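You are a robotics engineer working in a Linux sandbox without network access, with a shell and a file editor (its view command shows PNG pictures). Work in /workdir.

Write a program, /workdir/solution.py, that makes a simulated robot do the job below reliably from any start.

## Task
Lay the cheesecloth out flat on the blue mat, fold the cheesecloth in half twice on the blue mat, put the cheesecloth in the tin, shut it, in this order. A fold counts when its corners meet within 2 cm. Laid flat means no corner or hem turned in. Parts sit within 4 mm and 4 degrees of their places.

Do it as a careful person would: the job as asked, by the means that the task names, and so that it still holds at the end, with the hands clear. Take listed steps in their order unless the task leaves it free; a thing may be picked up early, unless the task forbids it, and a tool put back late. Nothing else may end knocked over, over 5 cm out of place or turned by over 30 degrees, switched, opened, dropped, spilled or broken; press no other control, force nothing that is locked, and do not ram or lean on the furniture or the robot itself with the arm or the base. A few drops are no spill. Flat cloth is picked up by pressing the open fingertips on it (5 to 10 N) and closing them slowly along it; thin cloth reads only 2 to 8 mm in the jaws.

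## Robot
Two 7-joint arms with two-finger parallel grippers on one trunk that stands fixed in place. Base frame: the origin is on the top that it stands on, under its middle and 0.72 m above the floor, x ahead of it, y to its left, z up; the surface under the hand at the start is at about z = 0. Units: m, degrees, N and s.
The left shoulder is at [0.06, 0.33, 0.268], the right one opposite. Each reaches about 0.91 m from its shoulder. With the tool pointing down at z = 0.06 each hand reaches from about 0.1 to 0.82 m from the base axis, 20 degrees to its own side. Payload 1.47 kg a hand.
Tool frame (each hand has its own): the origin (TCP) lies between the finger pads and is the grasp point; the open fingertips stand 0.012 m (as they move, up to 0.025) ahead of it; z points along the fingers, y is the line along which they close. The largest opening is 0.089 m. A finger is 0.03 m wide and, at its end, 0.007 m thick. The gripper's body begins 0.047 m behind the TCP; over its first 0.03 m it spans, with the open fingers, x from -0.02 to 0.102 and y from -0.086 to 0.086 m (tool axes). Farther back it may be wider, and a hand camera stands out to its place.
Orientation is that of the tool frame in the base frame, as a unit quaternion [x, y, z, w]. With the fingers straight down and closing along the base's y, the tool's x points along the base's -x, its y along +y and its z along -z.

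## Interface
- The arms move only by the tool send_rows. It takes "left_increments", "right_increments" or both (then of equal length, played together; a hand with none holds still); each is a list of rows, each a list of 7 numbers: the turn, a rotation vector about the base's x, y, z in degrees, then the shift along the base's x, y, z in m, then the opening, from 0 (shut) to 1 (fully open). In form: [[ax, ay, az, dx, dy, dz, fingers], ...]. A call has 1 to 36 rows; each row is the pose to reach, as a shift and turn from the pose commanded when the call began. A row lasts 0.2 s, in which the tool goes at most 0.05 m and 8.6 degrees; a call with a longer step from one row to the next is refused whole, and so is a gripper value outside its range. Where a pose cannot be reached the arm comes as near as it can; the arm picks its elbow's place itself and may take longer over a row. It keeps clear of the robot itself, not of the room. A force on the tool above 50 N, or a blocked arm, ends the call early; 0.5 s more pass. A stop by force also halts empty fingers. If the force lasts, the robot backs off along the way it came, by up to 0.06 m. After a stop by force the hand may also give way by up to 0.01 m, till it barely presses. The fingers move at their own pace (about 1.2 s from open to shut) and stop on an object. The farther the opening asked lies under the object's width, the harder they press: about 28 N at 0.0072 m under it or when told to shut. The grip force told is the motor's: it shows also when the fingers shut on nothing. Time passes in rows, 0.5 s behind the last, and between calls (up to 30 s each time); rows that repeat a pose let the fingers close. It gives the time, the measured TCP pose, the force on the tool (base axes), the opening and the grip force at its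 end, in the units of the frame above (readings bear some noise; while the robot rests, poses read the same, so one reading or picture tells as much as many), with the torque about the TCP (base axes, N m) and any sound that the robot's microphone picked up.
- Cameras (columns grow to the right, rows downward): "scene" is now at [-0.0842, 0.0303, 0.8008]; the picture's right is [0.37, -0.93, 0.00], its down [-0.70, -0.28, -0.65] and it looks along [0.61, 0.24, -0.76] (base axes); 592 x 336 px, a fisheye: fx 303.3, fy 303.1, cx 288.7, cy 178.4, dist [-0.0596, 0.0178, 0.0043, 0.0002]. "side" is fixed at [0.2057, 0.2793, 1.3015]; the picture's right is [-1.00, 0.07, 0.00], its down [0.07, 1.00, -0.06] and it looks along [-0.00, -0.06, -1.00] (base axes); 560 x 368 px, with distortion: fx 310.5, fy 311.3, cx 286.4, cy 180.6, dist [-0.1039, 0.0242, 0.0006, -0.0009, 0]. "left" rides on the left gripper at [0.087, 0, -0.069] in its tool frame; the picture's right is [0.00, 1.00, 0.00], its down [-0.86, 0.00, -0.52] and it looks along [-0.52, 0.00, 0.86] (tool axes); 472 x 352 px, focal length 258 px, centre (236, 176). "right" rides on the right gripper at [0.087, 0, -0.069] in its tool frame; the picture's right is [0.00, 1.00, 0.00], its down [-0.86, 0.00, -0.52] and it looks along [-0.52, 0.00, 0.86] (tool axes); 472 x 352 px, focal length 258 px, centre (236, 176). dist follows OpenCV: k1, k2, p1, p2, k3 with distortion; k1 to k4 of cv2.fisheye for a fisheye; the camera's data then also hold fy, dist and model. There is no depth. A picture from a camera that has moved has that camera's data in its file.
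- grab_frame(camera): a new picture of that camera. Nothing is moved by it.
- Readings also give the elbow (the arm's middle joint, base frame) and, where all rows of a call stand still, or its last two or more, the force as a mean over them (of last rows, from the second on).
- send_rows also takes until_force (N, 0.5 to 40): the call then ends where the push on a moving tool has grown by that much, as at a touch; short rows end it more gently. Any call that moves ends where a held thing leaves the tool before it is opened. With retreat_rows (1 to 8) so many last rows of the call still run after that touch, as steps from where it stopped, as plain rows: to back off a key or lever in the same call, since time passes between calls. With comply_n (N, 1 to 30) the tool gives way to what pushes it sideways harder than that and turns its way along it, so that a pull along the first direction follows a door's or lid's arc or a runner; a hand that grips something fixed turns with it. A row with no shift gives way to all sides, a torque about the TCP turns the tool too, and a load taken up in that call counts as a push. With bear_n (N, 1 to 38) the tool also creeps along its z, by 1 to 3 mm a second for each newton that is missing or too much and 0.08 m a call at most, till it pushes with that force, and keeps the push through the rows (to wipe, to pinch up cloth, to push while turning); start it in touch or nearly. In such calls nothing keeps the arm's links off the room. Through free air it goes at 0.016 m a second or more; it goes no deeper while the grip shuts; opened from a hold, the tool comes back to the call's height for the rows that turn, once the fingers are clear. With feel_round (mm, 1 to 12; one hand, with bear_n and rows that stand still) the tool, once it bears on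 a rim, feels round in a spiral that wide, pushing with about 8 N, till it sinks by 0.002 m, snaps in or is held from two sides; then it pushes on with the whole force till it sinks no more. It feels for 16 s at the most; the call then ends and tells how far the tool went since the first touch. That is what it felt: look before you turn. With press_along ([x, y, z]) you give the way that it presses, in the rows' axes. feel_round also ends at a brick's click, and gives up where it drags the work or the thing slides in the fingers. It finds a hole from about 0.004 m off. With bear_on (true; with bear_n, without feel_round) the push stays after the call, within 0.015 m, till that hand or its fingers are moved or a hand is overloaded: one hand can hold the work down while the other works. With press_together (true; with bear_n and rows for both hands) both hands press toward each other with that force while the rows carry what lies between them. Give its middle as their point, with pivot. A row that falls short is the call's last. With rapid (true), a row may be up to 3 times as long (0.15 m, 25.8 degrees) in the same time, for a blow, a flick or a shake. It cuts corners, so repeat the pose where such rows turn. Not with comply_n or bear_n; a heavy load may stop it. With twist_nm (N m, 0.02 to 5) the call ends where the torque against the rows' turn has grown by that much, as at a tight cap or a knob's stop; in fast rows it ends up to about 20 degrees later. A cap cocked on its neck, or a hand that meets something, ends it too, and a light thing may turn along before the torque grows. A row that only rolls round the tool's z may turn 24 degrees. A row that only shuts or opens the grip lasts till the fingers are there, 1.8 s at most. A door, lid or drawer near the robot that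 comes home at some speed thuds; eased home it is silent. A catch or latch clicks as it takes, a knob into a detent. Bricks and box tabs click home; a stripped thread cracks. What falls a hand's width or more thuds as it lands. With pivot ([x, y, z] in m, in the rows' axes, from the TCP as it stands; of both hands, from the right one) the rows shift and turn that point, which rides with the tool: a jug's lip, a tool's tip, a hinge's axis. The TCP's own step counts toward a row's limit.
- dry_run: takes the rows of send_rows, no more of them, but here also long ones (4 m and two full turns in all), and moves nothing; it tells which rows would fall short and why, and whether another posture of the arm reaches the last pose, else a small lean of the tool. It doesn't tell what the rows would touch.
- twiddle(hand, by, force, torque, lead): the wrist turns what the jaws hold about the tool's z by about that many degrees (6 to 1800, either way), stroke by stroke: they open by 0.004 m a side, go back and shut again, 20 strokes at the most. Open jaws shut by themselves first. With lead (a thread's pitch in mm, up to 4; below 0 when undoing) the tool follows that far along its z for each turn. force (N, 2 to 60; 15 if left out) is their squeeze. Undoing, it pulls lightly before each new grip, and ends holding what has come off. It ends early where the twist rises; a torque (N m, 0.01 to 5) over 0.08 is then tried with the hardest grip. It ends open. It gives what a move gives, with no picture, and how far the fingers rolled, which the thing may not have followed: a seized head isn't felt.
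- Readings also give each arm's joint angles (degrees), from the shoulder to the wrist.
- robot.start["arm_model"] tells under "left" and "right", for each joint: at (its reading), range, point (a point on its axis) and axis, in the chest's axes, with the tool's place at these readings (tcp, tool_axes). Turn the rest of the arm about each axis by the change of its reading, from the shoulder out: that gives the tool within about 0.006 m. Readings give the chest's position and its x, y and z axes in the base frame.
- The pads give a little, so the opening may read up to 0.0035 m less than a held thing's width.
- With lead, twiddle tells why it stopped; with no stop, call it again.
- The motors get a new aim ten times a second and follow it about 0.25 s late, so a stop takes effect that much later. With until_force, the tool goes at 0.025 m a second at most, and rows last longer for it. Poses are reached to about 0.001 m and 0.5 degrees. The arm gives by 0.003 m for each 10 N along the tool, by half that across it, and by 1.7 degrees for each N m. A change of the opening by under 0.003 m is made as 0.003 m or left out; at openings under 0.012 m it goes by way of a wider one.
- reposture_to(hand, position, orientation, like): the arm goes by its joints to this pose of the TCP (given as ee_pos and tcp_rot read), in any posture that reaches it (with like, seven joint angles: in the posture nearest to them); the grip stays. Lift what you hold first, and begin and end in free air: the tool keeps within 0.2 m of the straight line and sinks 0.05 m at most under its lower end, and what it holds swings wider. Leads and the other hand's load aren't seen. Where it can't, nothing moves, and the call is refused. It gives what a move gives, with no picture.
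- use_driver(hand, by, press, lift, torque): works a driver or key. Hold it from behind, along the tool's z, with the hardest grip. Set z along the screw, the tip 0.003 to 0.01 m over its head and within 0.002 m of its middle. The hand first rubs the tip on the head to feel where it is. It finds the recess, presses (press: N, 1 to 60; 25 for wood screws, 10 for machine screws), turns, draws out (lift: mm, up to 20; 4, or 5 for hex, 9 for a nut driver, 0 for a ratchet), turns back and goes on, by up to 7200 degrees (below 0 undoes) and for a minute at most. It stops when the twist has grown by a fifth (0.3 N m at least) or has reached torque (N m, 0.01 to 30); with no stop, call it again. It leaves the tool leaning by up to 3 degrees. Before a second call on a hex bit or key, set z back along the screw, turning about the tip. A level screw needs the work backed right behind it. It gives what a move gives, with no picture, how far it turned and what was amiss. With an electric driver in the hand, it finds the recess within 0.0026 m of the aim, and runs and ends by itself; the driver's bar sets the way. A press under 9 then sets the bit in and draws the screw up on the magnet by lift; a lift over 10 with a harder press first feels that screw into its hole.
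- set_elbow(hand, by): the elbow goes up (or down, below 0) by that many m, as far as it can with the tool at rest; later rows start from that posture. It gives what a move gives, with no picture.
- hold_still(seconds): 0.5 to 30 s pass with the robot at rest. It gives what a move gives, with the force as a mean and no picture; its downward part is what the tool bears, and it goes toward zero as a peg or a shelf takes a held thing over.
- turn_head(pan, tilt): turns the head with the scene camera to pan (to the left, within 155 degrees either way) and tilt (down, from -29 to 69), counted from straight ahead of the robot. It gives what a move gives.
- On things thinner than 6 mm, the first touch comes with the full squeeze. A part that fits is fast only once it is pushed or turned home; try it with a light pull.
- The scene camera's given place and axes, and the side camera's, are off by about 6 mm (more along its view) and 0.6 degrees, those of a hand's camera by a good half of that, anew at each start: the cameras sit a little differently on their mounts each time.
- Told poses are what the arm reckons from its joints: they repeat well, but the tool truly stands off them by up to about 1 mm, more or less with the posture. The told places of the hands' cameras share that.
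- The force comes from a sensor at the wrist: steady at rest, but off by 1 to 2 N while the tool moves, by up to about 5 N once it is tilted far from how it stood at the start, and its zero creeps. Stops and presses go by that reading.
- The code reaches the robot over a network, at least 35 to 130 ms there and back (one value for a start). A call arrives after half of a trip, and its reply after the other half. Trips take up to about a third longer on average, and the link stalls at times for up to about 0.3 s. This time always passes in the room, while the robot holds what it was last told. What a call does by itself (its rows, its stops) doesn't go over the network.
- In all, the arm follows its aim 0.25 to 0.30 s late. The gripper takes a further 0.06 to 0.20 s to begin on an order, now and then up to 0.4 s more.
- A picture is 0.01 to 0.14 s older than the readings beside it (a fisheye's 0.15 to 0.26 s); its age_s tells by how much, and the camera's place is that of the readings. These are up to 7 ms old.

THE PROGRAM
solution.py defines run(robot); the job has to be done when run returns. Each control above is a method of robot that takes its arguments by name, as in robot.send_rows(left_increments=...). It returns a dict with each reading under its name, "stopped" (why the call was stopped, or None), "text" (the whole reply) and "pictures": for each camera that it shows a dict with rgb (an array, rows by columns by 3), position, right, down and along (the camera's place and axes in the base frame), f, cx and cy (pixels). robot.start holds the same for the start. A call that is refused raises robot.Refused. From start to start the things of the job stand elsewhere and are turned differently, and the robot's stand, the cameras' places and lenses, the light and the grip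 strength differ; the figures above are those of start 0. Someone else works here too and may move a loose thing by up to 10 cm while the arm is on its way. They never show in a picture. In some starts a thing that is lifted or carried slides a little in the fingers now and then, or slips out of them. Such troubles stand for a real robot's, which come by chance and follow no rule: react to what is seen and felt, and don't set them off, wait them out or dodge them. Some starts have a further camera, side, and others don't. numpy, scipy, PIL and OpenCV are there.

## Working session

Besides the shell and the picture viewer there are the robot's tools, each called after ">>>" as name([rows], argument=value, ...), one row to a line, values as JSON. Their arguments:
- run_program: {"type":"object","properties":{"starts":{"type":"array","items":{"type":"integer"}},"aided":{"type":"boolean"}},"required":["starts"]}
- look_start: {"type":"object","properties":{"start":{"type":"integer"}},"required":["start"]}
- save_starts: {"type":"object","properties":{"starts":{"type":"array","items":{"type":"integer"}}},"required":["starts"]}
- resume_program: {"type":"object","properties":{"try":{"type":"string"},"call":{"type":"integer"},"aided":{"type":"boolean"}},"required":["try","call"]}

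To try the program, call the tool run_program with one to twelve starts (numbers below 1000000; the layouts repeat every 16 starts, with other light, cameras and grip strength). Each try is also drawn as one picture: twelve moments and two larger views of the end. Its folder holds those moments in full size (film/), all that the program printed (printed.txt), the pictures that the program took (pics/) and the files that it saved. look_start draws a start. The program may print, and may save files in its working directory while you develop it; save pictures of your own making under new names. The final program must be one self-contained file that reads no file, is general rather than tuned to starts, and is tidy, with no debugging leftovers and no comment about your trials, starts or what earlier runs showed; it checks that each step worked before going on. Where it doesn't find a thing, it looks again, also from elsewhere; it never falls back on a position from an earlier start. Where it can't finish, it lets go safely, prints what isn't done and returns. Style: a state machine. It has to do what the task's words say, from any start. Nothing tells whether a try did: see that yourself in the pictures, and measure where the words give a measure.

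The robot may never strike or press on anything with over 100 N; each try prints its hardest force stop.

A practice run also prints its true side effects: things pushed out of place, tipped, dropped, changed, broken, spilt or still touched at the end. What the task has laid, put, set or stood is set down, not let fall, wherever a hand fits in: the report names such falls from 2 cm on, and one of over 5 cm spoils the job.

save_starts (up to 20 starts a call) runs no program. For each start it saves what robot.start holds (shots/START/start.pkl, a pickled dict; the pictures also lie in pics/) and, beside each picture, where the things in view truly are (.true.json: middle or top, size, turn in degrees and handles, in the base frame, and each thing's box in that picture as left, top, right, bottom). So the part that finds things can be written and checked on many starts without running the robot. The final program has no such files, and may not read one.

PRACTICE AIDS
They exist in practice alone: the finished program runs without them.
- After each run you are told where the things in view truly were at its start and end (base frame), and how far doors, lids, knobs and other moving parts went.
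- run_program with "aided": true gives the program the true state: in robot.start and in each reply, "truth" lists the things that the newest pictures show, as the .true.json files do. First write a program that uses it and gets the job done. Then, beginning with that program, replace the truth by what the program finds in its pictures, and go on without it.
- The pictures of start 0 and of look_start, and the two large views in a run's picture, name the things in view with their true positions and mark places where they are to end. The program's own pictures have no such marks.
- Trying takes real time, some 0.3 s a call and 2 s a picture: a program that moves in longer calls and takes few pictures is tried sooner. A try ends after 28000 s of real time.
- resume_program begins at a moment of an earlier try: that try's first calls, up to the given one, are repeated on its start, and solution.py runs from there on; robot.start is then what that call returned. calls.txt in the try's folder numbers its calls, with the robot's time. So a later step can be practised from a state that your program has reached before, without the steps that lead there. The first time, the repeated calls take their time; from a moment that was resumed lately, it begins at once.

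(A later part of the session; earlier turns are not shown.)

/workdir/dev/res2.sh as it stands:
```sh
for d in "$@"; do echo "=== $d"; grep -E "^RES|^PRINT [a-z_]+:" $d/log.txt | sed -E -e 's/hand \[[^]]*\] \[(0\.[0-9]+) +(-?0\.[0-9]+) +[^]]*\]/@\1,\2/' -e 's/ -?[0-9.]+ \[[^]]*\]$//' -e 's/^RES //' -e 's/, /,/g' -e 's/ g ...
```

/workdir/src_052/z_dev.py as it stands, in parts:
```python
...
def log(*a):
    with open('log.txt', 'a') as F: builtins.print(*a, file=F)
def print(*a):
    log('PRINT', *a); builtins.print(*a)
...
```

View /workdir/pics/m.png

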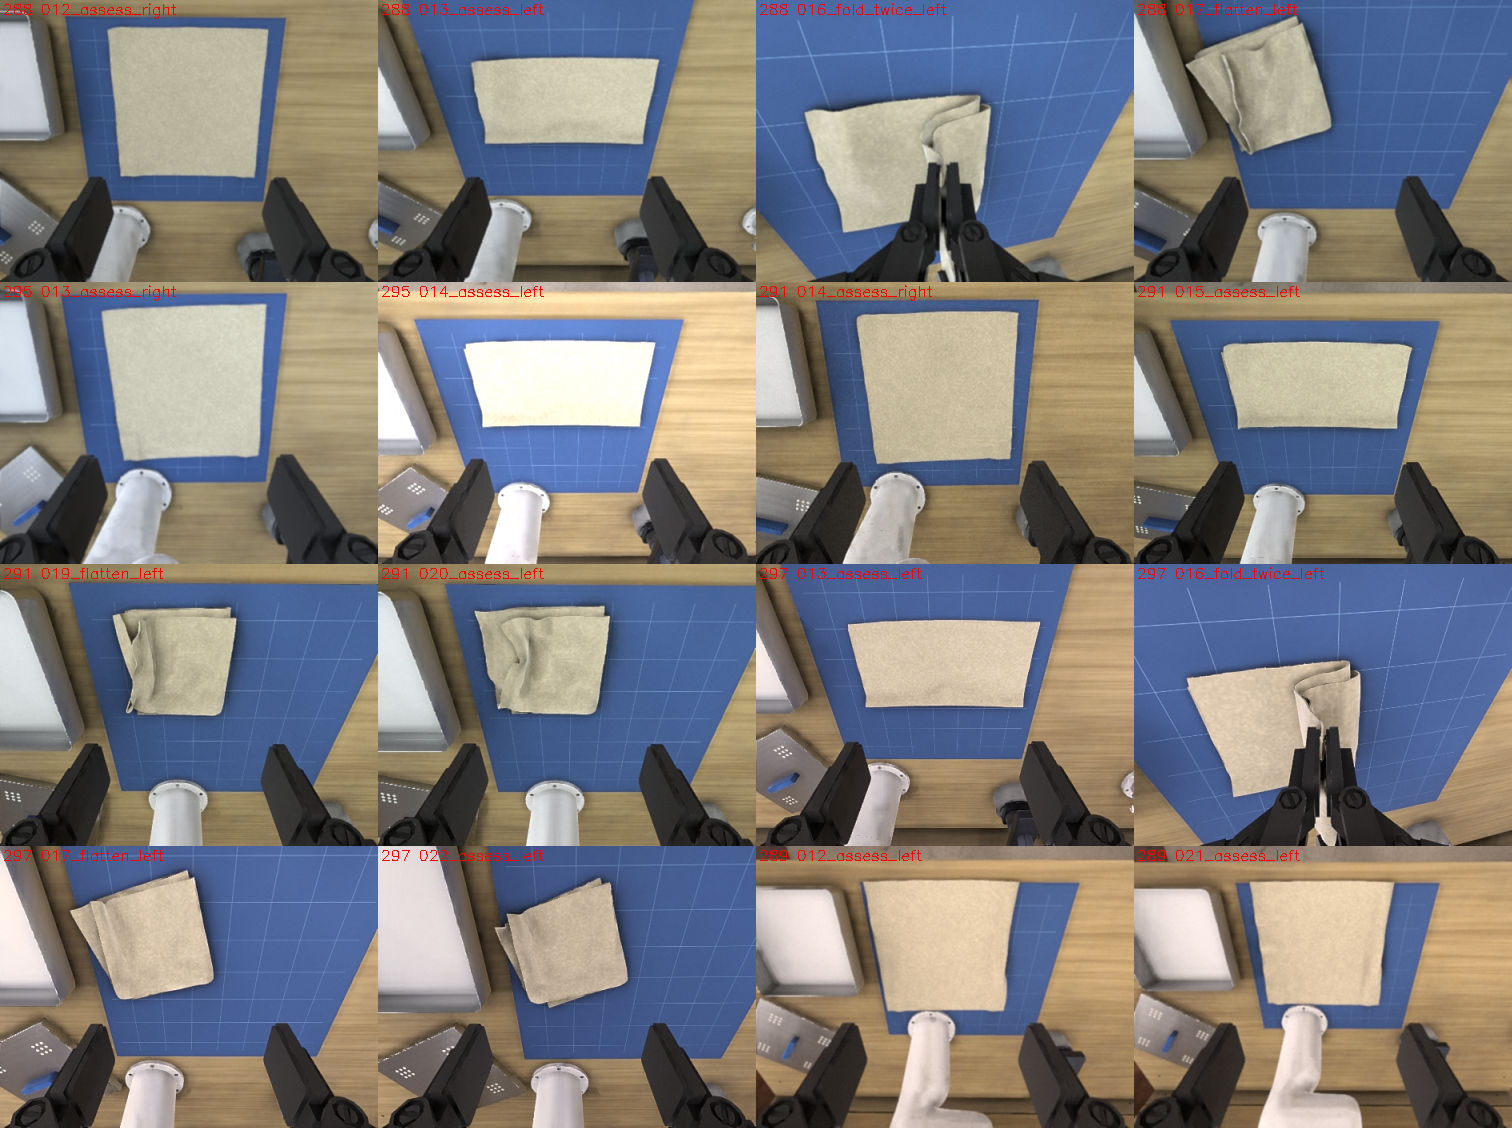

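```bash
cd /workdir; for s in 288 297 295; do echo "## $s"; grep -E "fold_once|fold_twice" runs/053_start$s/moves.txt | sed -E 's/J\[[^]]*\]//g' | cut -c1-290; done
```

```text
## 288
127.5 +2.8 reposture_to reposture<go<park<fold_once | r [ 0.3997 -0.4201  0.1996] -180 [ 0. -0.] g88.9  F[0.2, -0.6, 0.1]
130.1 +2.6 reposture_to reposture<hover<pinch<fold_once | l [0.3446 0.3104 0.0971] -90 [-5.  1.] g88.9  F[-0.2, -0.3, -0.1]
132.2 +2.1 reposture_to reposture<hover<pinch<fold_once | r [0.3461 0.0404 0.0971] -90 [-0. -0.] g88.9  F[0.2, -0.5, 0.6]
133.5 +1.3 send_rows move<hover<pinch<fold_once | l [0.3447 0.3117 0.0574] -89 [-0. -0.] g40.3  F[0.4, -0.5, -0.6] | r [0.3469 0.0391 0.0567] -90 [0. 0.] g40.0  F[0.0, -0.4, 0.2]
134.7 +1.2 send_rows move<pinch<fold_once | l [0.344  0.3113 0.0063] -90 [0. 0.] g40.3  F[0.0, -0.2, 0.0] | r [0.3468 0.0407 0.0073] -90 [0. 0.] g40.0  F[0.1, -1.0, 0.5]
143.1 +8.4 send_rows rub<pinch<fold_once | l [0.3465 0.3108 0.0044] -90 [ 0. -0.] g2.9  F[0.7, 1.0, 5.2] | r [0.348  0.0419 0.0043] -90 [0. 0.] g2.9  F[0.4, -1.4, 7.2]
143.9 +0.8 send_rows move<pinch<fold_once | l [0.3423 0.3117 0.0286] -90 [0. 0.] g2.9  F[0.2, 0.2, -0.1] | r [0.3452 0.0386 0.0284] -90 [ 0. -0.] g2.9  F[0.2, -0.4, 0.3]
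145.8 +1.9 send_rows move<carry<fold_once | l [0.3454 0.2988 0.1606] -90 [-10.  -0.] g2.9  F[-0.6, -0.3, -0.4] | r [0.3459 0.0517 0.161 ] -90 [-0. -0.] g2.9  F[-0.3, -0.5, 0.1]
147.5 +1.7 send_rows move<stretch<fold_once | l [0.3461 0.3162 0.1602] -90 [-10.  -0.] g2.9  F[-0.4, -0.3, -0.2] | r [0.3464 0.034  0.1607] -90 [-0. -0.] g2.9  F[0.2, -0.7, 0.7] stopped in row 6 (right hand): the force on the tool changed by as much as was asked; the commanded pose now lie
149.3 +1.8 send_rows move<carry<fold_once | l [0.5005 0.3118 0.1549] -90 [-0.  0.] g2.9  F[-0.1, -0.2, -0.1] | r [0.5002 0.0384 0.1542] -90 [-0. -0.] g2.9  F[0.0, -0.8, 0.2]
152.6 +3.3 send_rows move<carry<fold_once | l [0.2995 0.3127 0.0156] -90 [-10.   0.] g2.9  F[-0.4, -0.4, 0.0] | r [0.2992 0.0378 0.0153] -90 [-0. -0.] g2.9  F[0.0, -0.8, 0.3]
154.4 +1.8 send_rows release<let_go<fold_once | l [0.2995 0.3129 0.0188] -90 [-10.   0.] g49.1  F[-0.2, 0.0, -0.4] | r [0.299  0.0379 0.0153] -90 [-0. -0.] g48.9  F[0.1, -0.7, 0.3]
155.6 +1.2 send_rows move<withdraw<let_go<fold_once | l [0.2996 0.3127 0.1089] -90 [-15.   1.] g49.1  F[-0.5, -0.3, 0.4] | r [0.2993 0.0381 0.1051] -90 [0. 0.] g48.9  F[0.0, -0.8, 0.5]
166.3 +1.5 send_rows move<go<fold_twice | l [0.4178 0.2305 0.1006] -180 [-0. -0.] g88.9  F[0.3, -0.3, -0.2]
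169.2 +2.9 reposture_to reposture<hover<scoop<fold_twice | r [0.3031 0.0523 0.1034] -0 [-0. -0.] g88.9  F[0.1, -1.2, 0.0]
171.0 +1.8 send_rows move<hover<scoop<fold_twice | l [0.4166 0.0537 0.06  ] -181 [-0.  2.] g60.8  F[0.1, -0.4, -0.3] | r [0.3028 0.0509 0.063 ] -1 [14.  2.] g60.8  F[-0.4, -0.8, 0.2]
171.0 +0.0 grab_frame picture<camera<last_look<scoop<fold_twice
172.3 +1.3 send_rows move<scoop<fold_twice | l [0.4179 0.0569 0.0101] -181 [-0.  2.] g60.8  F[0.0, -0.5, -0.3] | r [0.303  0.0538 0.0141] -0 [14.  2.] g60.8  F[-0.3, -1.0, 0.3]
175.9 +3.6 send_rows rub<scoop<fold_twice | l [0.4208 0.0826 0.0044] -180 [1. 9.] g4.4  F[-1.1, -4.3, 13.3] | r [0.3061 0.0837 0.0075] -0 [14.  9.] g3.9  F[-0.8, -6.0, 10.5]
177.5 +1.6 send_rows move<check_layers<fold_twice | l [0.4179 0.1286 0.0642] -180 [ 0. 10.] g3.1  F[-0.3, -0.2, -0.6] | r [0.3056 0.1248 0.0721] -0 [14.  9.] g3.9  F[-0.1, -0.8, 0.2]
177.5 +0.0 grab_frame picture<camera<check_layers<fold_twice
179.6 +2.1 send_rows move<carry<fold_twice | l [0.4132 0.2236 0.078 ] -180 [ -4. -12.] g3.1  F[-1.2, 0.1, -0.5] | r [0.299  0.2239 0.0823] -0 [13. 12.] g3.9  F[0.9, -0.6, 0.1]
179.6 +0.0 grab_frame picture<camera<fold_twice
181.7 +2.1 send_rows move<carry<fold_twice | l [0.4166 0.2696 0.0175] -180 [-3. -0.] g3.1  F[-2.8, 0.5, 6.9] | r [0.3012 0.271  0.0199] -1 [13. 15.] g3.9  F[2.2, -0.9, 0.3]
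183.3 +1.6 send_rows fold_twice | l [0.4139 0.2898 0.0128] -180 [-4.  4.] g40.0  F[-0.3, -0.7, -0.4] | r [0.2987 0.2898 0.0299] 0 [13. 20.] g39.5  F[-0.4, -0.9, 0.3]
185.7 +2.4 send_rows fold_twice | l [0.4158 0.3538 0.0128] -180 [-4.  4.] g40.0  F[0.0, -0.4, 0.4] | r [0.2985 0.3538 0.0293] -0 [13. 22.] g39.5  F[-0.4, -1.0, 0.1]
186.8 +1.1 send_rows fold_twice | l [0.4139 0.3485 0.0602] -180 [-4. -0.] g40.0  F[0.1, 0.0, -0.3] | r [0.3003 0.3471 0.0775] -0 [13. 22.] g39.5  F[-0.1, -0.8, 0.1]
188.6 +1.8 send_rows move<fold_twice | r [0.3004 0.0972 0.1175] -0 [13. 22.] g39.5  F[-0.2, -0.7, 0.1]
## 297
132.9 +2.8 reposture_to reposture<go<park<fold_once | r [ 0.3993 -0.4199  0.1996] -180 [-0.  0.] g88.4  F[0.1, 0.1, -0.1]
136.2 +3.3 reposture_to reposture<hover<pinch<fold_once | l [0.3464 0.3134 0.0968] -89 [-5.  0.] g88.7  F[0.2, 0.5, 0.0]
139.1 +2.9 reposture_to reposture<hover<pinch<fold_once | r [0.3497 0.0425 0.0974] -90 [0. 0.] g88.4  F[0.1, 0.1, 0.0]
141.3 +2.2 send_rows move<hover<pinch<fold_once | l [0.3458 0.3129 0.0573] -90 [ 0. -0.] g40.3  F[0.4, 0.3, 0.3] | r [0.3479 0.0437 0.0568] -89 [-0. -0.] g40.0  F[0.1, 0.0, 0.0]
142.5 +1.2 send_rows move<pinch<fold_once | l [0.3453 0.3133 0.0066] -89 [0. 0.] g40.3  F[0.2, 0.3, 0.1] | r [0.3481 0.0431 0.0068] -90 [-0.  0.] g40.0  F[0.0, -0.1, -0.1]
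150.9 +8.4 send_rows rub<pinch<fold_once | l [0.3475 0.3132 0.0041] -89 [ 0. -0.] g2.9  F[-0.5, -0.5, 9.9] | r [0.3498 0.0448 0.004 ] -90 [-0.  0.] g3.2  F[0.4, -0.4, 6.6]
151.7 +0.8 send_rows move<pinch<fold_once | l [0.3434 0.3138 0.0295] -90 [0. 0.] g2.9  F[0.1, 0.5, -0.2] | r [0.3477 0.041  0.0277] -90 [ 0. -0.] g3.2  F[0.2, -0.4, -0.1]
153.6 +1.9 send_rows move<carry<fold_once | l [0.3477 0.2987 0.1601] -90 [-10.   0.] g2.9  F[0.4, 0.3, -0.2] | r [0.3478 0.051  0.1606] -90 [-0. -0.] g3.2  F[0.0, 0.1, -0.2]
155.2 +1.6 send_rows move<stretch<fold_once | l [0.3489 0.3153 0.1599] -90 [-10.   0.] g2.9  F[0.2, 0.3, -0.3] | r [0.3472 0.0337 0.1598] -90 [-0. -0.] g2.9  F[0.1, 0.2, -0.1] stopped in row 5 (left hand): the force on the tool changed by as much as was asked; the commanded pose now lies o
157.1 +1.9 send_rows move<carry<fold_once | l [0.5002 0.3118 0.1556] -90 [0. 0.] g2.9  F[0.2, 0.2, 0.0] | r [0.5004 0.0393 0.1547] -90 [0. 0.] g2.9  F[0.1, 0.0, -0.1]
160.3 +3.2 send_rows move<carry<fold_once | l [0.2991 0.311  0.015 ] -90 [-10.  -0.] g2.9  F[0.6, 0.2, 0.0] | r [0.2996 0.0377 0.0158] -90 [ 0. -0.] g2.9  F[0.3, 0.1, 0.1]
162.1 +1.8 send_rows release<let_go<fold_once | l [0.2994 0.3116 0.0194] -90 [-10.  -0.] g48.7  F[0.2, 0.2, 0.1] | r [0.2998 0.0377 0.0158] -90 [ 0. -0.] g48.7  F[0.0, 0.2, 0.1]
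163.3 +1.2 send_rows move<withdraw<let_go<fold_once | l [0.2998 0.3118 0.1086] -90 [-15.   1.] g48.7  F[0.2, 0.1, 0.1] | r [0.2996 0.0376 0.1051] -90 [0. 0.] g48.7  F[0.3, 0.0, 0.0]
172.4 +1.8 send_rows move<go<fold_twice | l [0.4186 0.2295 0.0999] -180 [ 0. -0.] g88.7  F[0.2, 0.3, 0.2]
175.3 +2.9 reposture_to reposture<hover<scoop<fold_twice | r [0.3054 0.051  0.1035] 0 [-0.  0.] g88.7  F[0.2, 0.2, 0.1]
176.9 +1.6 send_rows move<hover<scoop<fold_twice | l [0.4184 0.0526 0.0596] -180 [0. 2.] g60.9  F[0.0, 0.3, 0.3] | r [0.3047 0.05   0.0632] -0 [14.  2.] g60.9  F[0.0, 0.2, 0.1]
176.9 +0.0 grab_frame picture<camera<last_look<scoop<fold_twice
178.3 +1.4 send_rows move<scoop<fold_twice | l [0.4176 0.0554 0.0103] -180 [0. 2.] g60.9  F[0.2, 0.4, -0.1] | r [0.3052 0.0511 0.0132] -0 [14.  2.] g60.9  F[0.1, 0.5, 0.2]
181.8 +3.5 send_rows rub<scoop<fold_twice | l [0.4201 0.0816 0.0043] -181 [ 0. 10.] g4.9  F[-1.5, -2.8, 12.2] | r [0.309  0.0829 0.0075] -0 [14. 10.] g4.1  F[1.3, -2.7, 7.9]
183.4 +1.6 send_rows move<check_layers<fold_twice | l [0.418  0.1262 0.0653] -180 [-0. 10.] g3.5  F[-0.6, 0.3, 0.4] | r [0.3072 0.1214 0.0714] -0 [14. 10.] g4.1  F[0.5, 0.2, 0.0]
183.4 +0.0 grab_frame picture<camera<check_layers<fold_twice
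185.5 +2.1 send_rows move<carry<fold_twice | l [0.4161 0.2291 0.0779] -181 [ -4. -12.] g3.5  F[-0.8, 0.2, 0.0] | r [0.3051 0.2299 0.0831] -1 [13. 12.] g4.1  F[1.2, 0.3, 0.0]
185.5 +0.0 grab_frame picture<camera<fold_twice
187.7 +2.2 send_rows move<carry<fold_twice | l [0.4174 0.274  0.0139] -180 [-4. -0.] g3.5  F[-0.8, 0.1, 1.0] | r [0.3065 0.2751 0.02  ] -0 [13. 15.] g4.1  F[0.5, 0.3, 2.3]
189.3 +1.6 send_rows fold_twice | l [0.4171 0.2956 0.0155] -180 [-4.  4.] g40.3  F[0.1, 0.1, 0.3] | r [0.3057 0.2943 0.0297] -0 [13. 20.] g40.3  F[0.1, 0.1, 0.1]
191.5 +2.2 send_rows fold_twice | l [0.4181 0.3564 0.0133] -180 [-4.  4.] g40.3  F[0.3, 0.0, 0.5] | r [0.3053 0.356  0.0293] -0 [13. 22.] g40.3  F[0.1, 0.0, 0.3]
193.3 +1.8 send_rows fold_twice | l [0.4178 0.3505 0.0596] -181 [-4.  0.] g40.3  F[0.2, 0.3, 0.1] | r [0.3059 0.3497 0.0765] -0 [13. 22.] g40.3  F[0.0, 0.1, 0.1]
196.0 +2.7 send_rows move<fold_twice | r [0.3058 0.1004 0.118 ] -0 [13. 22.] g40.3  F[0.1, -0.1, 0.0]
## 295
126.9 +2.8 reposture_to reposture<go<park<fold_once | r [ 0.3995 -0.4197  0.2002] -180 [ 0. -0.] g88.3  F[0.2, 0.1, 0.0]
129.9 +3.0 reposture_to reposture<hover<pinch<fold_once | r [0.2983 0.0913 0.0968] -88 [-0. -0.] g88.3  F[-0.1, -0.2, 0.1]
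133.1 +3.2 send_rows move<hover<pinch<fold_once | l [0.2897 0.3502 0.0591] -88 [  0. -10.] g40.0  F[-0.5, 0.4, 0.1] | r [0.2983 0.0917 0.0573] -88 [0. 0.] g40.0  F[0.1, 0.0, -0.1]
134.2 +1.1 send_rows move<pinch<fold_once | l [0.2896 0.3497 0.0096] -88 [  0. -10.] g40.0  F[0.0, 0.3, 0.5] | r [0.2989 0.0913 0.0071] -88 [ 0. -0.] g40.0  F[-0.3, -0.2, 0.1]
147.4 +13.2 send_rows rub<pinch<fold_once | l [0.2916 0.3486 0.0066] -88 [  1. -10.] g2.4  F[0.3, 0.6, 5.5] | r [0.2998 0.0934 0.0045] -88 [0. 0.] g2.9  F[0.0, -0.5, 7.3]
148.2 +0.8 send_rows move<pinch<fold_once | l [0.288  0.3497 0.032 ] -88 [  0. -10.] g2.4  F[-0.1, 0.2, -0.3] | r [0.2965 0.0899 0.027 ] -88 [-0. -0.] g2.9  F[-0.3, 0.0, -0.2]
150.0 +1.8 send_rows move<carry<fold_once | l [0.3003 0.3489 0.1604] -90 [-15.  -0.] g2.4  F[-0.1, -0.2, 0.0] | r [0.3008 0.1006 0.1612] -90 [ 0. -0.] g2.9  F[0.1, 0.2, -0.2]
151.3 +1.3 send_rows move<stretch<fold_once | l [0.3008 0.3579 0.1602] -90 [-15.  -0.] g2.4  F[-0.2, -0.9, -0.2] | r [0.3005 0.0912 0.1617] -90 [ 0. -0.] g2.9  F[-0.2, 1.2, -0.2] stopped in row 4 (left hand): the force on the tool changed by as much as was asked; the commanded pose now lie
153.3 +2.0 send_rows move<carry<fold_once | l [0.5    0.3542 0.1547] -90 [-0.  0.] g2.4  F[0.1, -0.1, -0.1] | r [0.5003 0.0943 0.1538] -90 [-0.  0.] g2.9  F[-0.1, 0.4, -0.2]
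156.6 +3.3 send_rows move<carry<fold_once | l [0.2998 0.3539 0.0153] -90 [-10.  -0.] g2.4  F[0.3, -0.1, 0.6] | r [0.3002 0.0961 0.0152] -90 [-0.  0.] g2.9  F[0.1, -0.2, -0.1]
158.3 +1.7 send_rows release<let_go<fold_once | l [0.2993 0.3536 0.0185] -90 [-10.  -0.] g48.8  F[-0.1, -0.2, -0.2] | r [0.2995 0.0952 0.015 ] -90 [-0. -0.] g49.3  F[-0.1, 0.3, -0.1]
159.6 +1.3 send_rows move<withdraw<let_go<fold_once | l [0.2997 0.3538 0.109 ] -90 [-10.  -1.] g48.8  F[0.0, 0.0, -0.1] | r [0.2995 0.0956 0.1061] -90 [0. 0.] g49.3  F[-0.1, 0.1, 0.1]
```

```bash
cd /workdir; grep -l "RES pin" runs/*/log.txt | cut -d/ -f2 | tr '\n' ' '; for d in $(grep -l "RES pin" runs/*/log.txt | xargs -n1 dirname); do sh dev/res2.sh $d | grep -E "===|fold2|^strip|^land|^open|^swept|^lifted|^pressed" | head -8; done | cut -c1-110 | head -90
```

```text
034_start150 034_start151 034_start152 034_start153 034_start154 034_start155 034_start157 034_start158 034_start159 034_start162 034_start163 === runs/034_start150
fold2 fast 0
strip @0.455,0.326 [[8,-1,1],[8,-298,1],[2,-298,0]] 2D 298 3D 298 g0.088
land @0.463,0.316 [[8,-2,6],[4,-37,14],[-1,-38,8]] 2D 38 3D 40 g0.005
open @0.463,0.316 [[8,-1,1],[5,-2,14],[1,-14,19]] 2D 15 3D 24 g0.039
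swept @0.46,0.325 [[8,-2,1],[5,2,2],[1,-1,4]] 2D 8 3D 8 g0.039
lifted @0.46,0.325 [[8,-2,1],[5,1,10],[2,-5,14]] 2D 8 3D 15 g0.039
pressed @0.46,0.325 [[8,-1,0],[5,2,8],[2,-4,13]] 2D 8 3D 15 g0.039
=== runs/034_start151
fold2 fast 1
strip @0.451,0.374 [[1,-1,3],[4,-296,3],[4,-298,0]] 2D 298 3D 298 g0.088
open @0.458,0.377 [[0,-1,2],[-7,0,12],[-7,-35,3]] 2D 36 3D 36 g 0.04 0.0403
swept @0.447,0.406 [[1,0,2],[-8,4,4],[2,-23,6]] 2D 29 3D 29 g 0.04 0.0403
lifted @0.447,0.406 [[1,-1,2],[-8,3,7],[-2,-15,19]] 2D 19 3D 24 g 0.04 0.0403
pressed @0.449,0.407 [[1,-1,2],[-7,3,5],[-2,-12,20]] 2D 16 3D 23 g 0.04 0.0403
land @0.395,0.627 [[3,-1,3],[-4,7,5],[6,10,31]] 2D 12 3D 33 g0.004
=== runs/034_start152
fold2 fast 0
strip @0.448,0.387 [[7,-4,0],[9,-297,4],[2,-298,0]] 2D 298 3D 298 g0.088
land @0.454,0.384 [[7,-4,0],[5,-39,13],[-2,-40,8]] 2D 40 3D 41 g0.005
open @0.455,0.385 [[7,-4,0],[5,-10,20],[-1,-21,21]] 2D 21 3D 30 g0.039
swept @0.453,0.389 [[8,-3,0],[6,2,2],[1,-5,12]] 2D 9 3D 14 g0.039
lifted @0.454,0.389 [[7,-3,0],[6,-2,13],[0,-7,15]] 2D 8 3D 17 g0.039
pressed @0.453,0.389 [[7,-3,0],[7,0,10],[1,-6,13]] 2D 8 3D 15 g0.039
=== runs/034_start153
fold2 fast 1
strip @0.453,0.325 [[7,-3,1],[10,-298,4],[5,-298,0]] 2D 298 3D 298 g0.088
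open @0.457,0.331 [[8,-2,7],[4,-4,12],[0,-38,3]] 2D 38 3D 38 g0.039
swept @0.448,0.367 [[8,0,1],[5,-3,12],[7,-32,7]] 2D 33 3D 33 g 0.04 0.04
lifted @0.447,0.368 [[8,0,2],[3,-1,9],[6,-22,22]] 2D 23 3D 32 g0.039
pressed @0.448,0.368 [[8,0,2],[3,0,4],[6,-20,23]] 2D 21 3D 31 g0.039
land @0.449,0.589 [[2,-8,-8],[2,-2,3],[11,3,30]] 2D 14 3D 41 g0.003
=== runs/034_start154
fold2 fast 0
strip @0.454,0.322 [[8,1,0],[7,-293,9],[0,-297,0]] 2D 298 3D 298 g0.088
land @0.46,0.315 [[8,-1,0],[4,-34,34],[-4,-35,11]] 2D 36 3D 48 g0.003
open @0.461,0.316 [[8,-1,0],[5,0,2],[-5,-20,21]] 2D 23 3D 31 g0.039
swept @0.459,0.322 [[9,0,2],[6,1,3],[-5,4,4]] 2D 15 3D 15 g0.039
lifted @0.459,0.322 [[8,0,0],[6,1,2],[-4,-4,19]] 2D 13 3D 23 g0.039
pressed @0.459,0.323 [[8,0,0],[6,0,2],[-4,-2,17]] 2D 12 3D 21 g0.039
=== runs/034_start155
fold2 fast 1
strip @0.457,0.328 [[2,-4,1],[5,-297,4],[0,-298,0]] 2D 298 3D 298 g0.088
open @0.466,0.336 [[1,-2,1],[-9,-12,14],[-16,-28,23]] 2D 32 3D 40 g0.040
swept @0.461,0.352 [[2,-1,1],[-9,-7,3],[-16,-5,6]] 2D 18 3D 19 g0.039
lifted @0.461,0.351 [[1,-1,1],[-9,-7,8],[-15,-11,20]] 2D 19 3D 27 g0.039
pressed @0.46,0.352 [[2,-1,1],[-9,-7,8],[-14,-12,20]] 2D 19 3D 27 g0.039
land @0.443,0.585 [[3,-2,1],[4,2,11],[3,6,19]] 2D 8 3D 20 g0.004
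=== runs/034_start157
fold2 fast 1
strip @0.452,0.274 [[3,-2,1],[6,-296,2],[-1,-298,0]] 2D 298 3D 298 g0.088
open @0.459,0.275 [[3,-1,1],[-2,0,14],[-13,-14,23]] 2D 21 3D 30 g0.040
swept @0.448,0.301 [[3,0,1],[-4,4,6],[-11,-6,18]] 2D 15 3D 23 g0.040
lifted @0.448,0.301 [[3,-1,1],[-4,2,12],[-10,-10,20]] 2D 16 3D 25 g0.040
pressed @0.447,0.302 [[3,-1,1],[-4,1,13],[-9,-10,20]] 2D 15 3D 24 g0.040
land @0.39,0.533 [[6,-2,6],[11,9,30],[13,7,36]] 2D 15 3D 39 g0.004
=== runs/034_start158
fold2 fast 0
strip @0.459,0.276 [[3,-3,1],[5,-297,4],[0,-298,0]] 2D 298 3D 298 g0.088
land @0.465,0.27 [[3,-4,1],[1,-45,31],[-55,-113,6]] 2D 126 3D 126 g0.010
open @0.465,0.27 [[3,-3,1],[-1,1,6],[-56,-112,6]] 2D 126 3D 126 g 0.04 0.0397
swept @0.466,0.271 [[2,-3,1],[-2,1,3],[-58,-112,6]] 2D 126 3D 126 g 0.04 0.0397
lifted @0.466,0.271 [[2,-3,1],[-2,1,5],[-58,-112,6]] 2D 126 3D 126 g 0.04 0.0397
pressed @0.466,0.271 [[2,-3,1],[-1,1,3],[-71,-105,5]] 2D 127 3D 127 g 0.04 0.0397
=== runs/034_start159
fold2 fast 1
strip @0.454,0.382 [[2,-1,5],[3,-296,7],[-5,-293,0]] 2D 296 3D 296 g0.088
open @0.457,0.385 [[2,-3,11],[-5,-4,11],[-99,-148,9]] 2D 178 3D 178 g0.040
swept @0.458,0.384 [[3,-1,3],[-2,-1,4],[-103,-146,9]] 2D 180 3D 180 g0.040
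lifted @0.458,0.384 [[3,-1,3],[-2,-1,4],[-103,-146,9]] 2D 180 3D 180 g0.040
pressed @0.459,0.385 [[3,-2,3],[-3,-2,4],[-116,-135,12]] 2D 178 3D 179 g0.040
land @0.436,0.586 [[-35,49,12],[-28,57,35],[-148,-45,16]] 2D 157 3D 159 g0.003
=== runs/034_start162
fold2 fast 0
strip @0.448,0.386 [[5,-4,3],[4,-297,4],[4,-298,0]] 2D 298 3D 298 g0.088
land @0.453,0.381 [[3,-3,8],[1,-43,14],[-3,-42,13]] 2D 43 3D 45 g0.003
open @0.452,0.382 [[4,-3,3],[4,-5,17],[0,-30,19]] 2D 30 3D 36 g0.040
swept @0.452,0.382 [[4,-2,1],[5,3,4],[2,-6,14]] 2D 9 3D 15 g0.040
lifted @0.452,0.382 [[4,-2,1],[5,1,11],[2,-8,16]] 2D 9 3D 18 g0.040
pressed @0.453,0.383 [[4,-2,1],[5,2,8],[2,-8,15]] 2D 10 3D 17 g0.040
=== runs/034_start163
fold2 fast 1
strip @0.449,0.381 [[8,-3,1],[11,-299,2],[2,-297,0]] 2D 299 3D 299 g0.088
open @0.449,0.382 [[6,-4,4],[6,-17,22],[-4,-25,21]] 2D 25 3D 33 g0.039
swept @0.447,0.392 [[5,-2,1],[3,3,2],[-6,2,4]] 2D 12 3D 12 g0.039
lifted @0.447,0.392 [[6,-2,0],[4,0,12],[-4,-3,15]] 2D 10 3D 18 g0.039
pressed @0.448,0.392 [[5,-2,0],[3,1,10],[-5,-3,15]] 2D 10 3D 18 g0.039
land @0.389,0.633 [[6,-5,2],[13,6,30],[12,7,36]] 2D 14 3D 39 g0.004
```

```bash
cd /workdir; cat > dev/t41.py <<'E'
import glob,re,numpy as np
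# drag of the packet in the second fold: bottom tip before and after
for d in sorted(glob.glob('/workdir/runs/0[45][0-9]_*')):
    L=open(d+'/log.txt').read().split('\n'); last=None
    for i,l in enumerate(L):
        m=re.match(r'[\d.]+ pic \d+ (\w+) own (\[\[.*\]\])',l)
        if not m: continue
        st,o=m.group(1),np.array(eval(m.group(2)))
        if last is not None and last[0]=='fold_twice' and st in('flatten','assess') and last[1][:,2].max()>0.07:
            k=np.argsort(last[1][:,2]); lo=k[:2]; hi=k[2:]
            dr=(o[lo]-last[1][lo]).mean(0)*1e3; base=o[lo].mean(0)
            print(d[-12:],st,'drag',dr[:2].round(),'tops',((o[hi]-base)*1e3).round().astype(int).tolist())
        last=st,o
E
python3 dev/t41.py | tail -70
```

```text
042_start201 assess drag [ 11. -11.] tops [[-18, 100, 1], [22, 40, 6]]
042_start201 assess drag [  2. -14.] tops [[2, 40, -4], [12, 17, 4]]
042_start205 assess drag [  4. -12.] tops [[-11, 28, 2], [4, 3, 0]]
042_start206 assess drag [ 6. -1.] tops [[-11, 28, 0], [2, 5, 1]]
042_start206 assess drag [ 7. -5.] tops [[-8, 3, 1], [1, 6, 0]]
043_start208 assess drag [4. 1.] tops [[8, -2, 16], [17, 11, 12]]
043_start209 assess drag [ 1. 46.] tops [[9, 12, 15], [5, 26, 0]]
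043_start210 assess drag [ 2. -1.] tops [[-1, -4, 15], [6, 9, 14]]
043_start211 assess drag [-3. -2.] tops [[8, 9, 32], [19, 32, 2]]
043_start212 assess drag [2. 0.] tops [[-5, -25, 18], [12, 2, 14]]
043_start212 assess drag [10.  8.] tops [[-1, -10, 20], [4, -2, 11]]
043_start213 assess drag [-3.  9.] tops [[6, 8, 14], [4, 26, 4]]
043_start214 assess drag [ 1. 29.] tops [[9, 14, 13], [-12, 7, 15]]
043_start215 assess drag [-1. -1.] tops [[4, 1, 15], [14, 12, 6]]
043_start216 assess drag [ 1. -1.] tops [[2, 3, 16], [6, 18, 8]]
043_start217 assess drag [-3. 22.] tops [[-4, 8, 20], [5, 21, 10]]
043_start219 assess drag [ 1. -1.] tops [[3, 4, 16], [12, 18, 6]]
049_start221 assess drag [8. 3.] tops [[4, 11, 13], [-18, -10, 4]]
049_start221 assess drag [1. 3.] tops [[17, 2, 9], [16, 5, 6]]
049_start222 assess drag [6. 8.] tops [[1, -8, 5], [5, 6, 6]]
049_start223 assess drag [7. 1.] tops [[8, 2, 10], [16, -6, 18]]
049_start224 assess drag [8. 4.] tops [[3, -6, 4], [6, 0, 3]]
049_start225 assess drag [ 2. -4.] tops [[3, -3, 8], [3, 2, 7]]
049_start225 assess drag [8. 1.] tops [[2, -7, 8], [5, 2, 1]]
049_start227 assess drag [ 1. 35.] tops [[15, 5, 15], [11, 24, 8]]
049_start227 assess drag [ 6. 18.] tops [[-3, 2, 19], [11, 23, 5]]
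049_start228 assess drag [ 5. 24.] tops [[-3, 11, 16], [4, 13, 1]]
049_start229 assess drag [10.  9.] tops [[-5, -16, 5], [4, -1, 12]]
049_start230 assess drag [9. 7.] tops [[3, -9, 6], [3, 8, 9]]
049_start231 assess drag [ 5. -3.] tops [[-6, -3, 5], [4, 1, 3]]
049_start232 assess drag [10.  6.] tops [[0, -14, 4], [2, -2, 8]]
049_start232 assess drag [-1. 65.] tops [[17, -37, 26], [21, -2, -1]]
050_start240 assess drag [ 3. 10.] tops [[8, -1, 12], [1, 11, 10]]
050_start241 assess drag [1. 1.] tops [[4, -5, 16], [2, 3, 6]]
050_start242 assess drag [ 6. 13.] tops [[6, 28, 2], [11, 5, 12]]
050_start243 assess drag [ 5. 16.] tops [[9, 27, 8], [4, 34, 3]]
050_start244 assess drag [10.  9.] tops [[14, 1, 13], [7, 10, 8]]
050_start246 assess drag [9. 3.] tops [[4, -11, 12], [4, 4, 10]]
050_start247 assess drag [8. 0.] tops [[7, -3, 12], [11, 14, 7]]
050_start249 assess drag [10. 12.] tops [[2, 5, 16], [2, 12, 14]]
050_start253 assess drag [11.  1.] tops [[6, -4, 12], [13, 7, 8]]
050_start254 assess drag [14.  7.] tops [[-2, -4, 16], [4, 7, 13]]
051_start256 assess drag [22. 24.] tops [[10, -5, 10], [4, 11, 11]]
051_start257 assess drag [29. 36.] tops [[1, -2, 10], [6, 11, 4]]
051_start258 assess drag [29. 18.] tops [[2, -18, 6], [5, 18, 6]]
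051_start259 assess drag [21. 16.] tops [[4, -5, 10], [2, 8, 11]]
051_start260 assess drag [27. 22.] tops [[-9, 6, 12], [3, 15, 7]]
051_start261 assess drag [33. 21.] tops [[0, -1, 10], [-1, 11, 8]]
051_start263 assess drag [14. 63.] tops [[-2, -1, 10], [-1, 11, 14]]
051_start264 assess drag [15. 15.] tops [[-6, -3, 11], [3, 13, 10]]
051_start266 assess drag [38. 20.] tops [[2, 7, 13], [7, 9, 3]]
051_start268 assess drag [ 7. -4.] tops [[3, -4, 8], [2, 7, 12]]
052_start270 flatten drag [-2.  9.] tops [[-1, -4, 16], [3, -2, 13]]
052_start271 flatten drag [ 0. -1.] tops [[-7, -20, 14], [5, -5, 14]]
052_start272 flatten drag [ 3. -5.] tops [[-14, 1, 15], [-5, 2, 15]]
052_start273 flatten drag [ 1. -3.] tops [[-5, -11, 16], [1, 1, 12]]
052_start274 flatten drag [ 1. -3.] tops [[-2, -17, 14], [5, -2, 16]]
052_start276 flatten drag [ 1. -2.] tops [[-3, -12, 14], [1, -2, 14]]
052_start278 flatten drag [0. 1.] tops [[1, -24, 16], [5, -6, 18]]
052_start279 flatten drag [1. 0.] tops [[-6, -16, 13], [-5, -1, 13]]
052_start281 flatten drag [ 3. -2.] tops [[-5, -19, 15], [3, -9, 18]]
052_start284 flatten drag [ 0. -1.] tops [[2, -25, 15], [11, -5, 17]]
053_start288 flatten drag [-8. 96.] tops [[7, -39, 26], [-5, 9, 26]]
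053_start290 flatten drag [-4.  8.] tops [[1, -11, 16], [4, 3, 12]]
053_start291 flatten drag [-1. 14.] tops [[-4, -24, 19], [5, -2, 18]]
053_start292 flatten drag [2. 1.] tops [[-4, -9, 14], [-3, 7, 16]]
053_start294 flatten drag [-3. 10.] tops [[-2, -10, 14], [5, 4, 16]]
053_start297 flatten drag [-10.  58.] tops [[7, -6, 9], [-4, 24, 7]]
053_start301 flatten drag [2. 0.] tops [[-7, -7, 12], [-2, 9, 13]]
053_start302 flatten drag [0. 0.] tops [[-7, -11, 14], [-2, 9, 10]]
```

```bash
cd /workdir; for d in $(grep -l "RES tent" runs/*/log.txt | xargs -n1 dirname); do sh dev/res2.sh $d; done | cut -c1-120 | head -60; ls runs | cut -c1-3 | uniq -c | tr '\n' ' '; head -c 1500 src/x13.py src/x14.py src/x17.py src/x18.py src/x19.py src/x21.py
```

```text
      1 002       8 003       1 004      12 005       6 006       6 007       6 008       6 009       6 010       6 011       1 012       6 013       6 014       6 015      12 018       1 019       6 020       6 021       1 022       1 023       1 024       1 025       1 026       1 027       1 028       1 029       6 030       1 031       1 032       1 033      12 034      12 035       1 036      12 037       1 038       1 039       1 040       1 041      12 042      12 043       1 044       1 045       1 046       1 047       1 048      12 049      12 050      12 051      12 052      12 053 ==> src/x13.py <==
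exec(open('/workdir/src/z_exp.py').read())
def _run(robot):
    job = self = resumed(robot, '035'); job.stage = FOLDED_TWICE; STATE[0] = 'x'
    body, fingers, scene = self.body, self.fingers, self.scene
    own('start', True)
    tip = np.array(truth(body, 'cheesecloth')['own_corners'])[2, :2]; out = unit(45)
    P = lambda d, z: Pose.tips_at([*(tip + out * d), z], -225)
    body.hover({'left': P(-0.03, 0.012)}, 0.0)
    def stroke(z):
        body.move({'left': [P(-0.035, 0.04), P(-0.035, z)]}, speed=0.1); body.move({'left': P(-0.01, z)}, speed=0.04)
    for force, seconds in ((8, 1), (25, 1), (36, 1), (8, 30), (25, 30)):
        stroke(0.013)
        for d in (-0.012, -0.018, -0.024) if seconds == 1 else (-0.014,):
            body.move({'left': [P(d, 0.014)]}, speed=0.04)
            body.play({'left': [body.pose('left')] * 8}, bear_n=force, bear_on=True); own(f'on {force} {d}')
            body.call('hold_still', seconds=seconds)
            body.move({'left': [P(d, 0.014)]}, speed=0.04)
        body.move({'left': P(-0.02, 0.05)}); own(f'up {force} {seconds}')
    body.call('hold_still', seconds=30); own('rest', True)
    os.system('grep RES log.txt | cut -c1-150 >> printed.txt')

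==> src/x14.py <==
exec(open('/workdir/src/z_exp.py').read())
N = start_no()
PRESS = (8, 20, 30)[N % 3]
def setup(job):
    log('RES', PRESS)
    rec = job.recover
    def recover():
        return None if time.time() - T0 > 1500 else rec()
    job.recover = recover
def late(): return STATE[0] in ('fold_twice', 'stow')
hook(Job, 'fold_twice', before=lambda s: own('strip'), after=lambda s, r: own('folded'))
hook(Fingers, 'rub', after=lambda s, r, ways, a, b, *_: late() and own('rub ' + ''.join(h[0] for h in ways)))
hook(Fingers, 'check_layers', after=lambda s, r, *a: own('peek'))
hook(Fingers, 'unscoop', before=lambda s, *a: own('land'), after=lambda s, r, *a: own('freed'))
hook(Fingers, 'press', before=lambda s, *a: own('swept'), after=lambda s, r, *a: own('press'))
hook(Fingers, 'smooth', after=lambda s, r, *a: own('smoothed', True))
hook(Scene, 'follow_tin', after=lambda s, r, *a: log('     follow', r))
hook(Cloth, 'crease', after=lambda s, r: log(f'     crease {r:.3f} blunt {s.bluntness():.3f}'))
hook(Job, 'carry_lid', after=lambda s, r, *a: log('     lid at', s.body.pose('left').tips[2] - s.lid_hold[0], r))

==> src/x17.py <==
exec(open('/workdir/src/z_exp.py').read())
def late(): return STATE[0] in ('fold_twice', 'stow')
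hook(Job, 'fold_twice', before=lambda s: own('strip'), after=lambda s, r: (own('folded'), log('RES target', s.target)))
hook(Fingers, 'rub', after=lambda s, r, ways, a, b, *_: late() and own('rub ' + ''.join(h[0] for h in ways)))
hook(Fingers, 'carry', after=lambda s, r, *a: late() and own('carry'))
hook(Fingers, 'unscoop', after=lambda s, r, *a: own('freed'))
def _run(robot):
    job = self = resumed(robot, '037'); job.stage = FOLDED_ONCE; STATE[0] = 'x'
    try:
        job.cloth = job.find_cloth()
        job.fold_twice()
        STATE[0] = 'assess'; job.cloth = job.find_cloth(); own('packet')
        job.stow(); own('end'); job.scene.look('left', job.tin.middle, 0.3)
    finally:
        os.system('sh /workdir/dev/res.sh . | cut -c1-130 >> printed.txt')

==> src/x18.py <==
exec(open('/workdir/src/z_exp.py').read())
N = start_no()
PRESHIFT, PITCH, PACKET_TAKE = (0.0, 0.005)[N % 2], (-12, -35)[N // 2 % 2], (0.048, 0.056, 0.052)[N % 3]
def setup(job):
    log('RES', PRESHIFT, PITCH, PACKET_TAKE)
    rec = job.recover
    def recover():
        return None if time.time() - T0 > 1200 else rec()
    job.recover = recover
    job.take_lid = lambda: None
def late(): return STATE[0] in ('fold_twice', 'stow')
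hook(Job, 'fold_twice', before=lambda s: own('strip'), after=lambda s, r: (own('folded'), log('RES target', s.target)))
hook(Fingers, 'rub', after=lambda s, r, ways, a, b, *_: (late() or STATE[0] == 'mend') and own('rub ' + ''.join(h[0] for h in ways)))
hook(Fingers, 'carry', after=lambda s, r, *a: late() and own('carry'))
hook(Fingers, 'release', after=lambda s, r, *a: STATE[0] in ('fold_once', 'fold_twice', 'stow') and own('freed'))
hook(Fingers, 'shove', after=lambda s, r, *a: own('shoved'))
hook(Job, 'check_stowed', before=lambda s: own('stowed'))
hook(Cloth, 'crease', after=lambda s, r: log(f'     crease {r:.3f} blunt {length(s.bluntest()[1]):.3f}'))

==> src/x19.py <==
exec(open('/workdir/src/z_exp.py').read())
N = start_no()
BY_EDGE = bool(N % 2)
STRIP_TAKE, STRIP_SKEW, FAR_IN, NEAR_IN = ((0.052, 0, 0.017, 0.012), (0.052, 12, 0.014, 0.02), (0.04, 12, 0.014, 0.02))[N % 3]
def setup(job):
    log('RES', 'edge', BY_EDGE, STRIP_TAKE, STRIP_SKEW, FAR_IN, NEAR_IN)
    rec = job.recover
    def recover():
        return None if time.time() - T0 > 1200 else rec()
    job.recover = recover
    if N % 4: job.take_lid = lambda: None
def late(): return STATE[0] in ('fold_twice', 'stow')
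hook(Job, 'fold_twice', before=lambda s: own('strip'), after=lambda s, r: own('folded'))
hook(Fingers, 'rub', after=lambda s, r, ways, a, b, *_: (late() or STATE[0] == 'mend') and own('rub ' + ''.join(h[0] for h in ways)))
hook(Fingers, 'carry', after=lambda s, r, *a: late() and own('carry'))
hook(Fingers, 'release', after=lambda s, r, *a: STATE[0] in ('fold_once', 'fold_twice', 'stow') and own('freed'))
hook(Job, 'check_stowed', before=lambda s: own('stowed'))
hook(Cloth, 'crease', after=lambda s, r: log(f'     crease {r:.3f} blunt {length(s.bluntest()[1]):.3f}'))

==> src/x21.py <==
exec(open('/workdir/src/z_exp.py').read())
N = start_no()
def setup(job):
    rec = job.recover
    def recover():
        return None if time.time() - T0 > 1300 else rec()
    job.recover = recover
    if N % 6: job.take_lid = lambda: None
def late(): return STATE[0] in ('fold_twice', 'stow', 'settle')
hook(Job, 'fold_twice', before=lambda s: own('strip'), after=lambda s, r: own('folded'))
hook(Fingers, 'smooth', before=lambda s, *a: own('presmooth'))
hook(Fingers, 'rub', after=lambda s, r, ways, a, b, *_: (late() or STATE[0] == 'mend') and own('rub ' + ''.join(h[0] for h in ways)))
hook(Fingers, 'release', after=lambda s, r, *a: STATE[0] in ('fold_once', 'fold_twice', 'stow') and own('freed'))
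hook(Job, 'check_stowed', before=lambda s: own('stowed'))
hook(Scene, 'follow_tin', after=lambda s, r, *a: log('     follow', r))
hook(Cloth, 'crease', after=lambda s, r: log(f'     crease {r:.3f} blunt {length(s.bluntest()[1]):.3f}'))dirname: missing operand
Try 'dirname --help' for more information.
```

```bash
cd /workdir; for d in runs/038* runs/039* runs/040*; do echo "## $d"; ls $d | head -12 | tr '\n' ' '; cut -c1-150 $d/printed.txt | tail -22; done
```

```text
## runs/038_start183
calls.txt film film.png log.txt moves.txt p001_x_left.pkl pics printed.txt solution.py move({hand: [self.eased(hand, np.maximum(here.tips, [0.3, -1, 0.18]), here.yaw), pose]}, may_lean=True)
    ~~~~~~~~~^^^^^^^^^^^^^^^^^^^^^^^^^^^^^^^^^^^^^^^^^^^^^^^^^^^^^^^^^^^^^^^^^^^^^^^^^^^^^^^^^^^^^^^^^^^^^^^^^^^
  File "solution.py", line 291, in move
    raise Setback(f'the {hand} hand fell short of {poses[-1].pos.round(2)}')
<run_path>.Setback: the right hand fell short of [0.32 0.23 0.13]

['x'] 660
## runs/039_start183
calls.txt film film.png log.txt moves.txt p001_x_left.pkl p002_x_left.pkl p003_assess_left.pkl p004_x_left.pkl p005_x_left.pkl pics printed.txt ['x'] 250
rip z0.004 [[12,-3,1],[13,-299,2],[7,-298,0]] 2D 299 3D 299 g 0.0888 0.0888
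scooped z0.004 [[12,-3,1],[-3,-259,2],[-13,-262,0]] 2D 262 3D 262 g 0.0044 0.0036
land z0.004 [[12,-4,1],[-6,-43,12],[-15,-39,8]] 2D 44 3D 45 g 0.0036 0.0032
open z0.004 [[12,-4,1],[-2,-4,28],[-16,-39,10]] 2D 45 3D 46 g 0.0396 0.0396
up z0.004 [[11,-6,1],[8,7,11],[-20,-23,13]] 2D 41 3D 41 g 0.0396 0.0396
stroked z0.004 [[11,-6,0],[9,8,11],[-9,-3,8]] 2D 21 3D 22 g 0.0449 0.0396
humped z0.004 [[11,-6,1],[11,5,9],[-21,-32,11]] 2D 49 3D 49 g 0.0036 0.0396
restroked z0.004 [[12,-7,1],[12,5,10],[-9,0,2]] 2D 22 3D 23 g 0.0488 0.0396
kneaded z0.004 [[12,-6,1],[12,6,12],[-8,-6,16]] 2D 23 3D 25 g 0.0488 0.0396
packet z0.004 [[12,-6,1],[12,6,12],[-8,-6,16]] 2D 23 3D 25 g 0.0888 0.0888
scooped z0.004 [[11,-6,1],[11,6,12],[-9,-4,14]] 2D 22 3D 24 g 0.0036 0.0888
lifted z0.096 [[12,7,-2],[37,20,3],[46,24,10]] 2D 52 3D 53 g 0.0036 0.0888
over z0.095 [[11,15,-1],[36,31,6],[39,37,13]] 2D 54 3D 55 g 0.0036 0.0888
touch z0.005 [[4,26,0],[35,48,0],[37,54,4]] 2D 65 3D 66 g 0.0036 0.0888
land z0.005 [[2,38,0],[21,58,7],[23,54,16]] 2D 62 3D 62 g 0.0036 0.0888
freed z0.005 [[3,39,0],[23,59,7],[25,53,14]] 2D 63 3D 64 g 0.0268 0.0888
end z0.005 [[3,39,0],[23,59,7],[25,53,14]] 2D 63 3D 64 g 0.0888 0.0888
## runs/040_start183
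calls.txt film film.png log.txt moves.txt p001_x_left.pkl p002_x_left.pkl p003_assess_left.pkl p004_x_left.pkl p005_x_left.pkl pics printed.txt ['x'] 286
rip z0.004 [[12,-3,1],[13,-299,2],[7,-298,0]] 2D 299 3D 299 g 0.0888 0.0888
scooped z0.004 [[12,-3,1],[-2,-260,2],[-19,-266,0]] 2D 267 3D 267 g 0.0036 0.0032
land z0.004 [[11,-3,1],[-6,-35,13],[-23,-32,11]] 2D 45 3D 46 g 0.0032 0.0032
open z0.004 [[11,-3,3],[0,-29,34],[-17,-32,22]] 2D 40 3D 45 g 0.0404 0.0396
up z0.004 [[12,-2,1],[12,-10,14],[-13,-27,15]] 2D 35 3D 38 g 0.0412 0.0396
stroked z0.004 [[11,-1,1],[11,-7,13],[-11,-24,14]] 2D 32 3D 34 g 0.042 0.0396
kneaded z0.004 [[12,-1,1],[12,-7,13],[-11,-25,14]] 2D 33 3D 36 g 0.0445 0.0396
packet z0.004 [[12,-1,1],[12,-7,13],[-11,-25,14]] 2D 33 3D 36 g 0.0884 0.0884
scooped z0.004 [[12,-1,1],[12,-6,12],[-11,-25,14]] 2D 33 3D 36 g 0.0036 0.0884
lifted z0.086 [[9,6,-3],[31,6,9],[40,13,22]] 2D 42 3D 47 g 0.0032 0.0884
over z0.088 [[10,8,-2],[32,3,10],[41,9,24]] 2D 42 3D 48 g 0.0032 0.0884
touch z0.005 [[13,15,0],[50,17,0],[52,25,9]] 2D 58 3D 58 g 0.0032 0.0884
land z0.005 [[7,22,0],[25,39,9],[21,36,23]] 2D 46 3D 48 g 0.0032 0.0884
freed z0.005 [[6,20,0],[26,39,4],[22,38,19]] 2D 47 3D 48 g 0.0268 0.0884
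end z0.005 [[6,20,0],[26,39,4],[22,38,19]] 2D 47 3D 48 g 0.0888 0.0884
```

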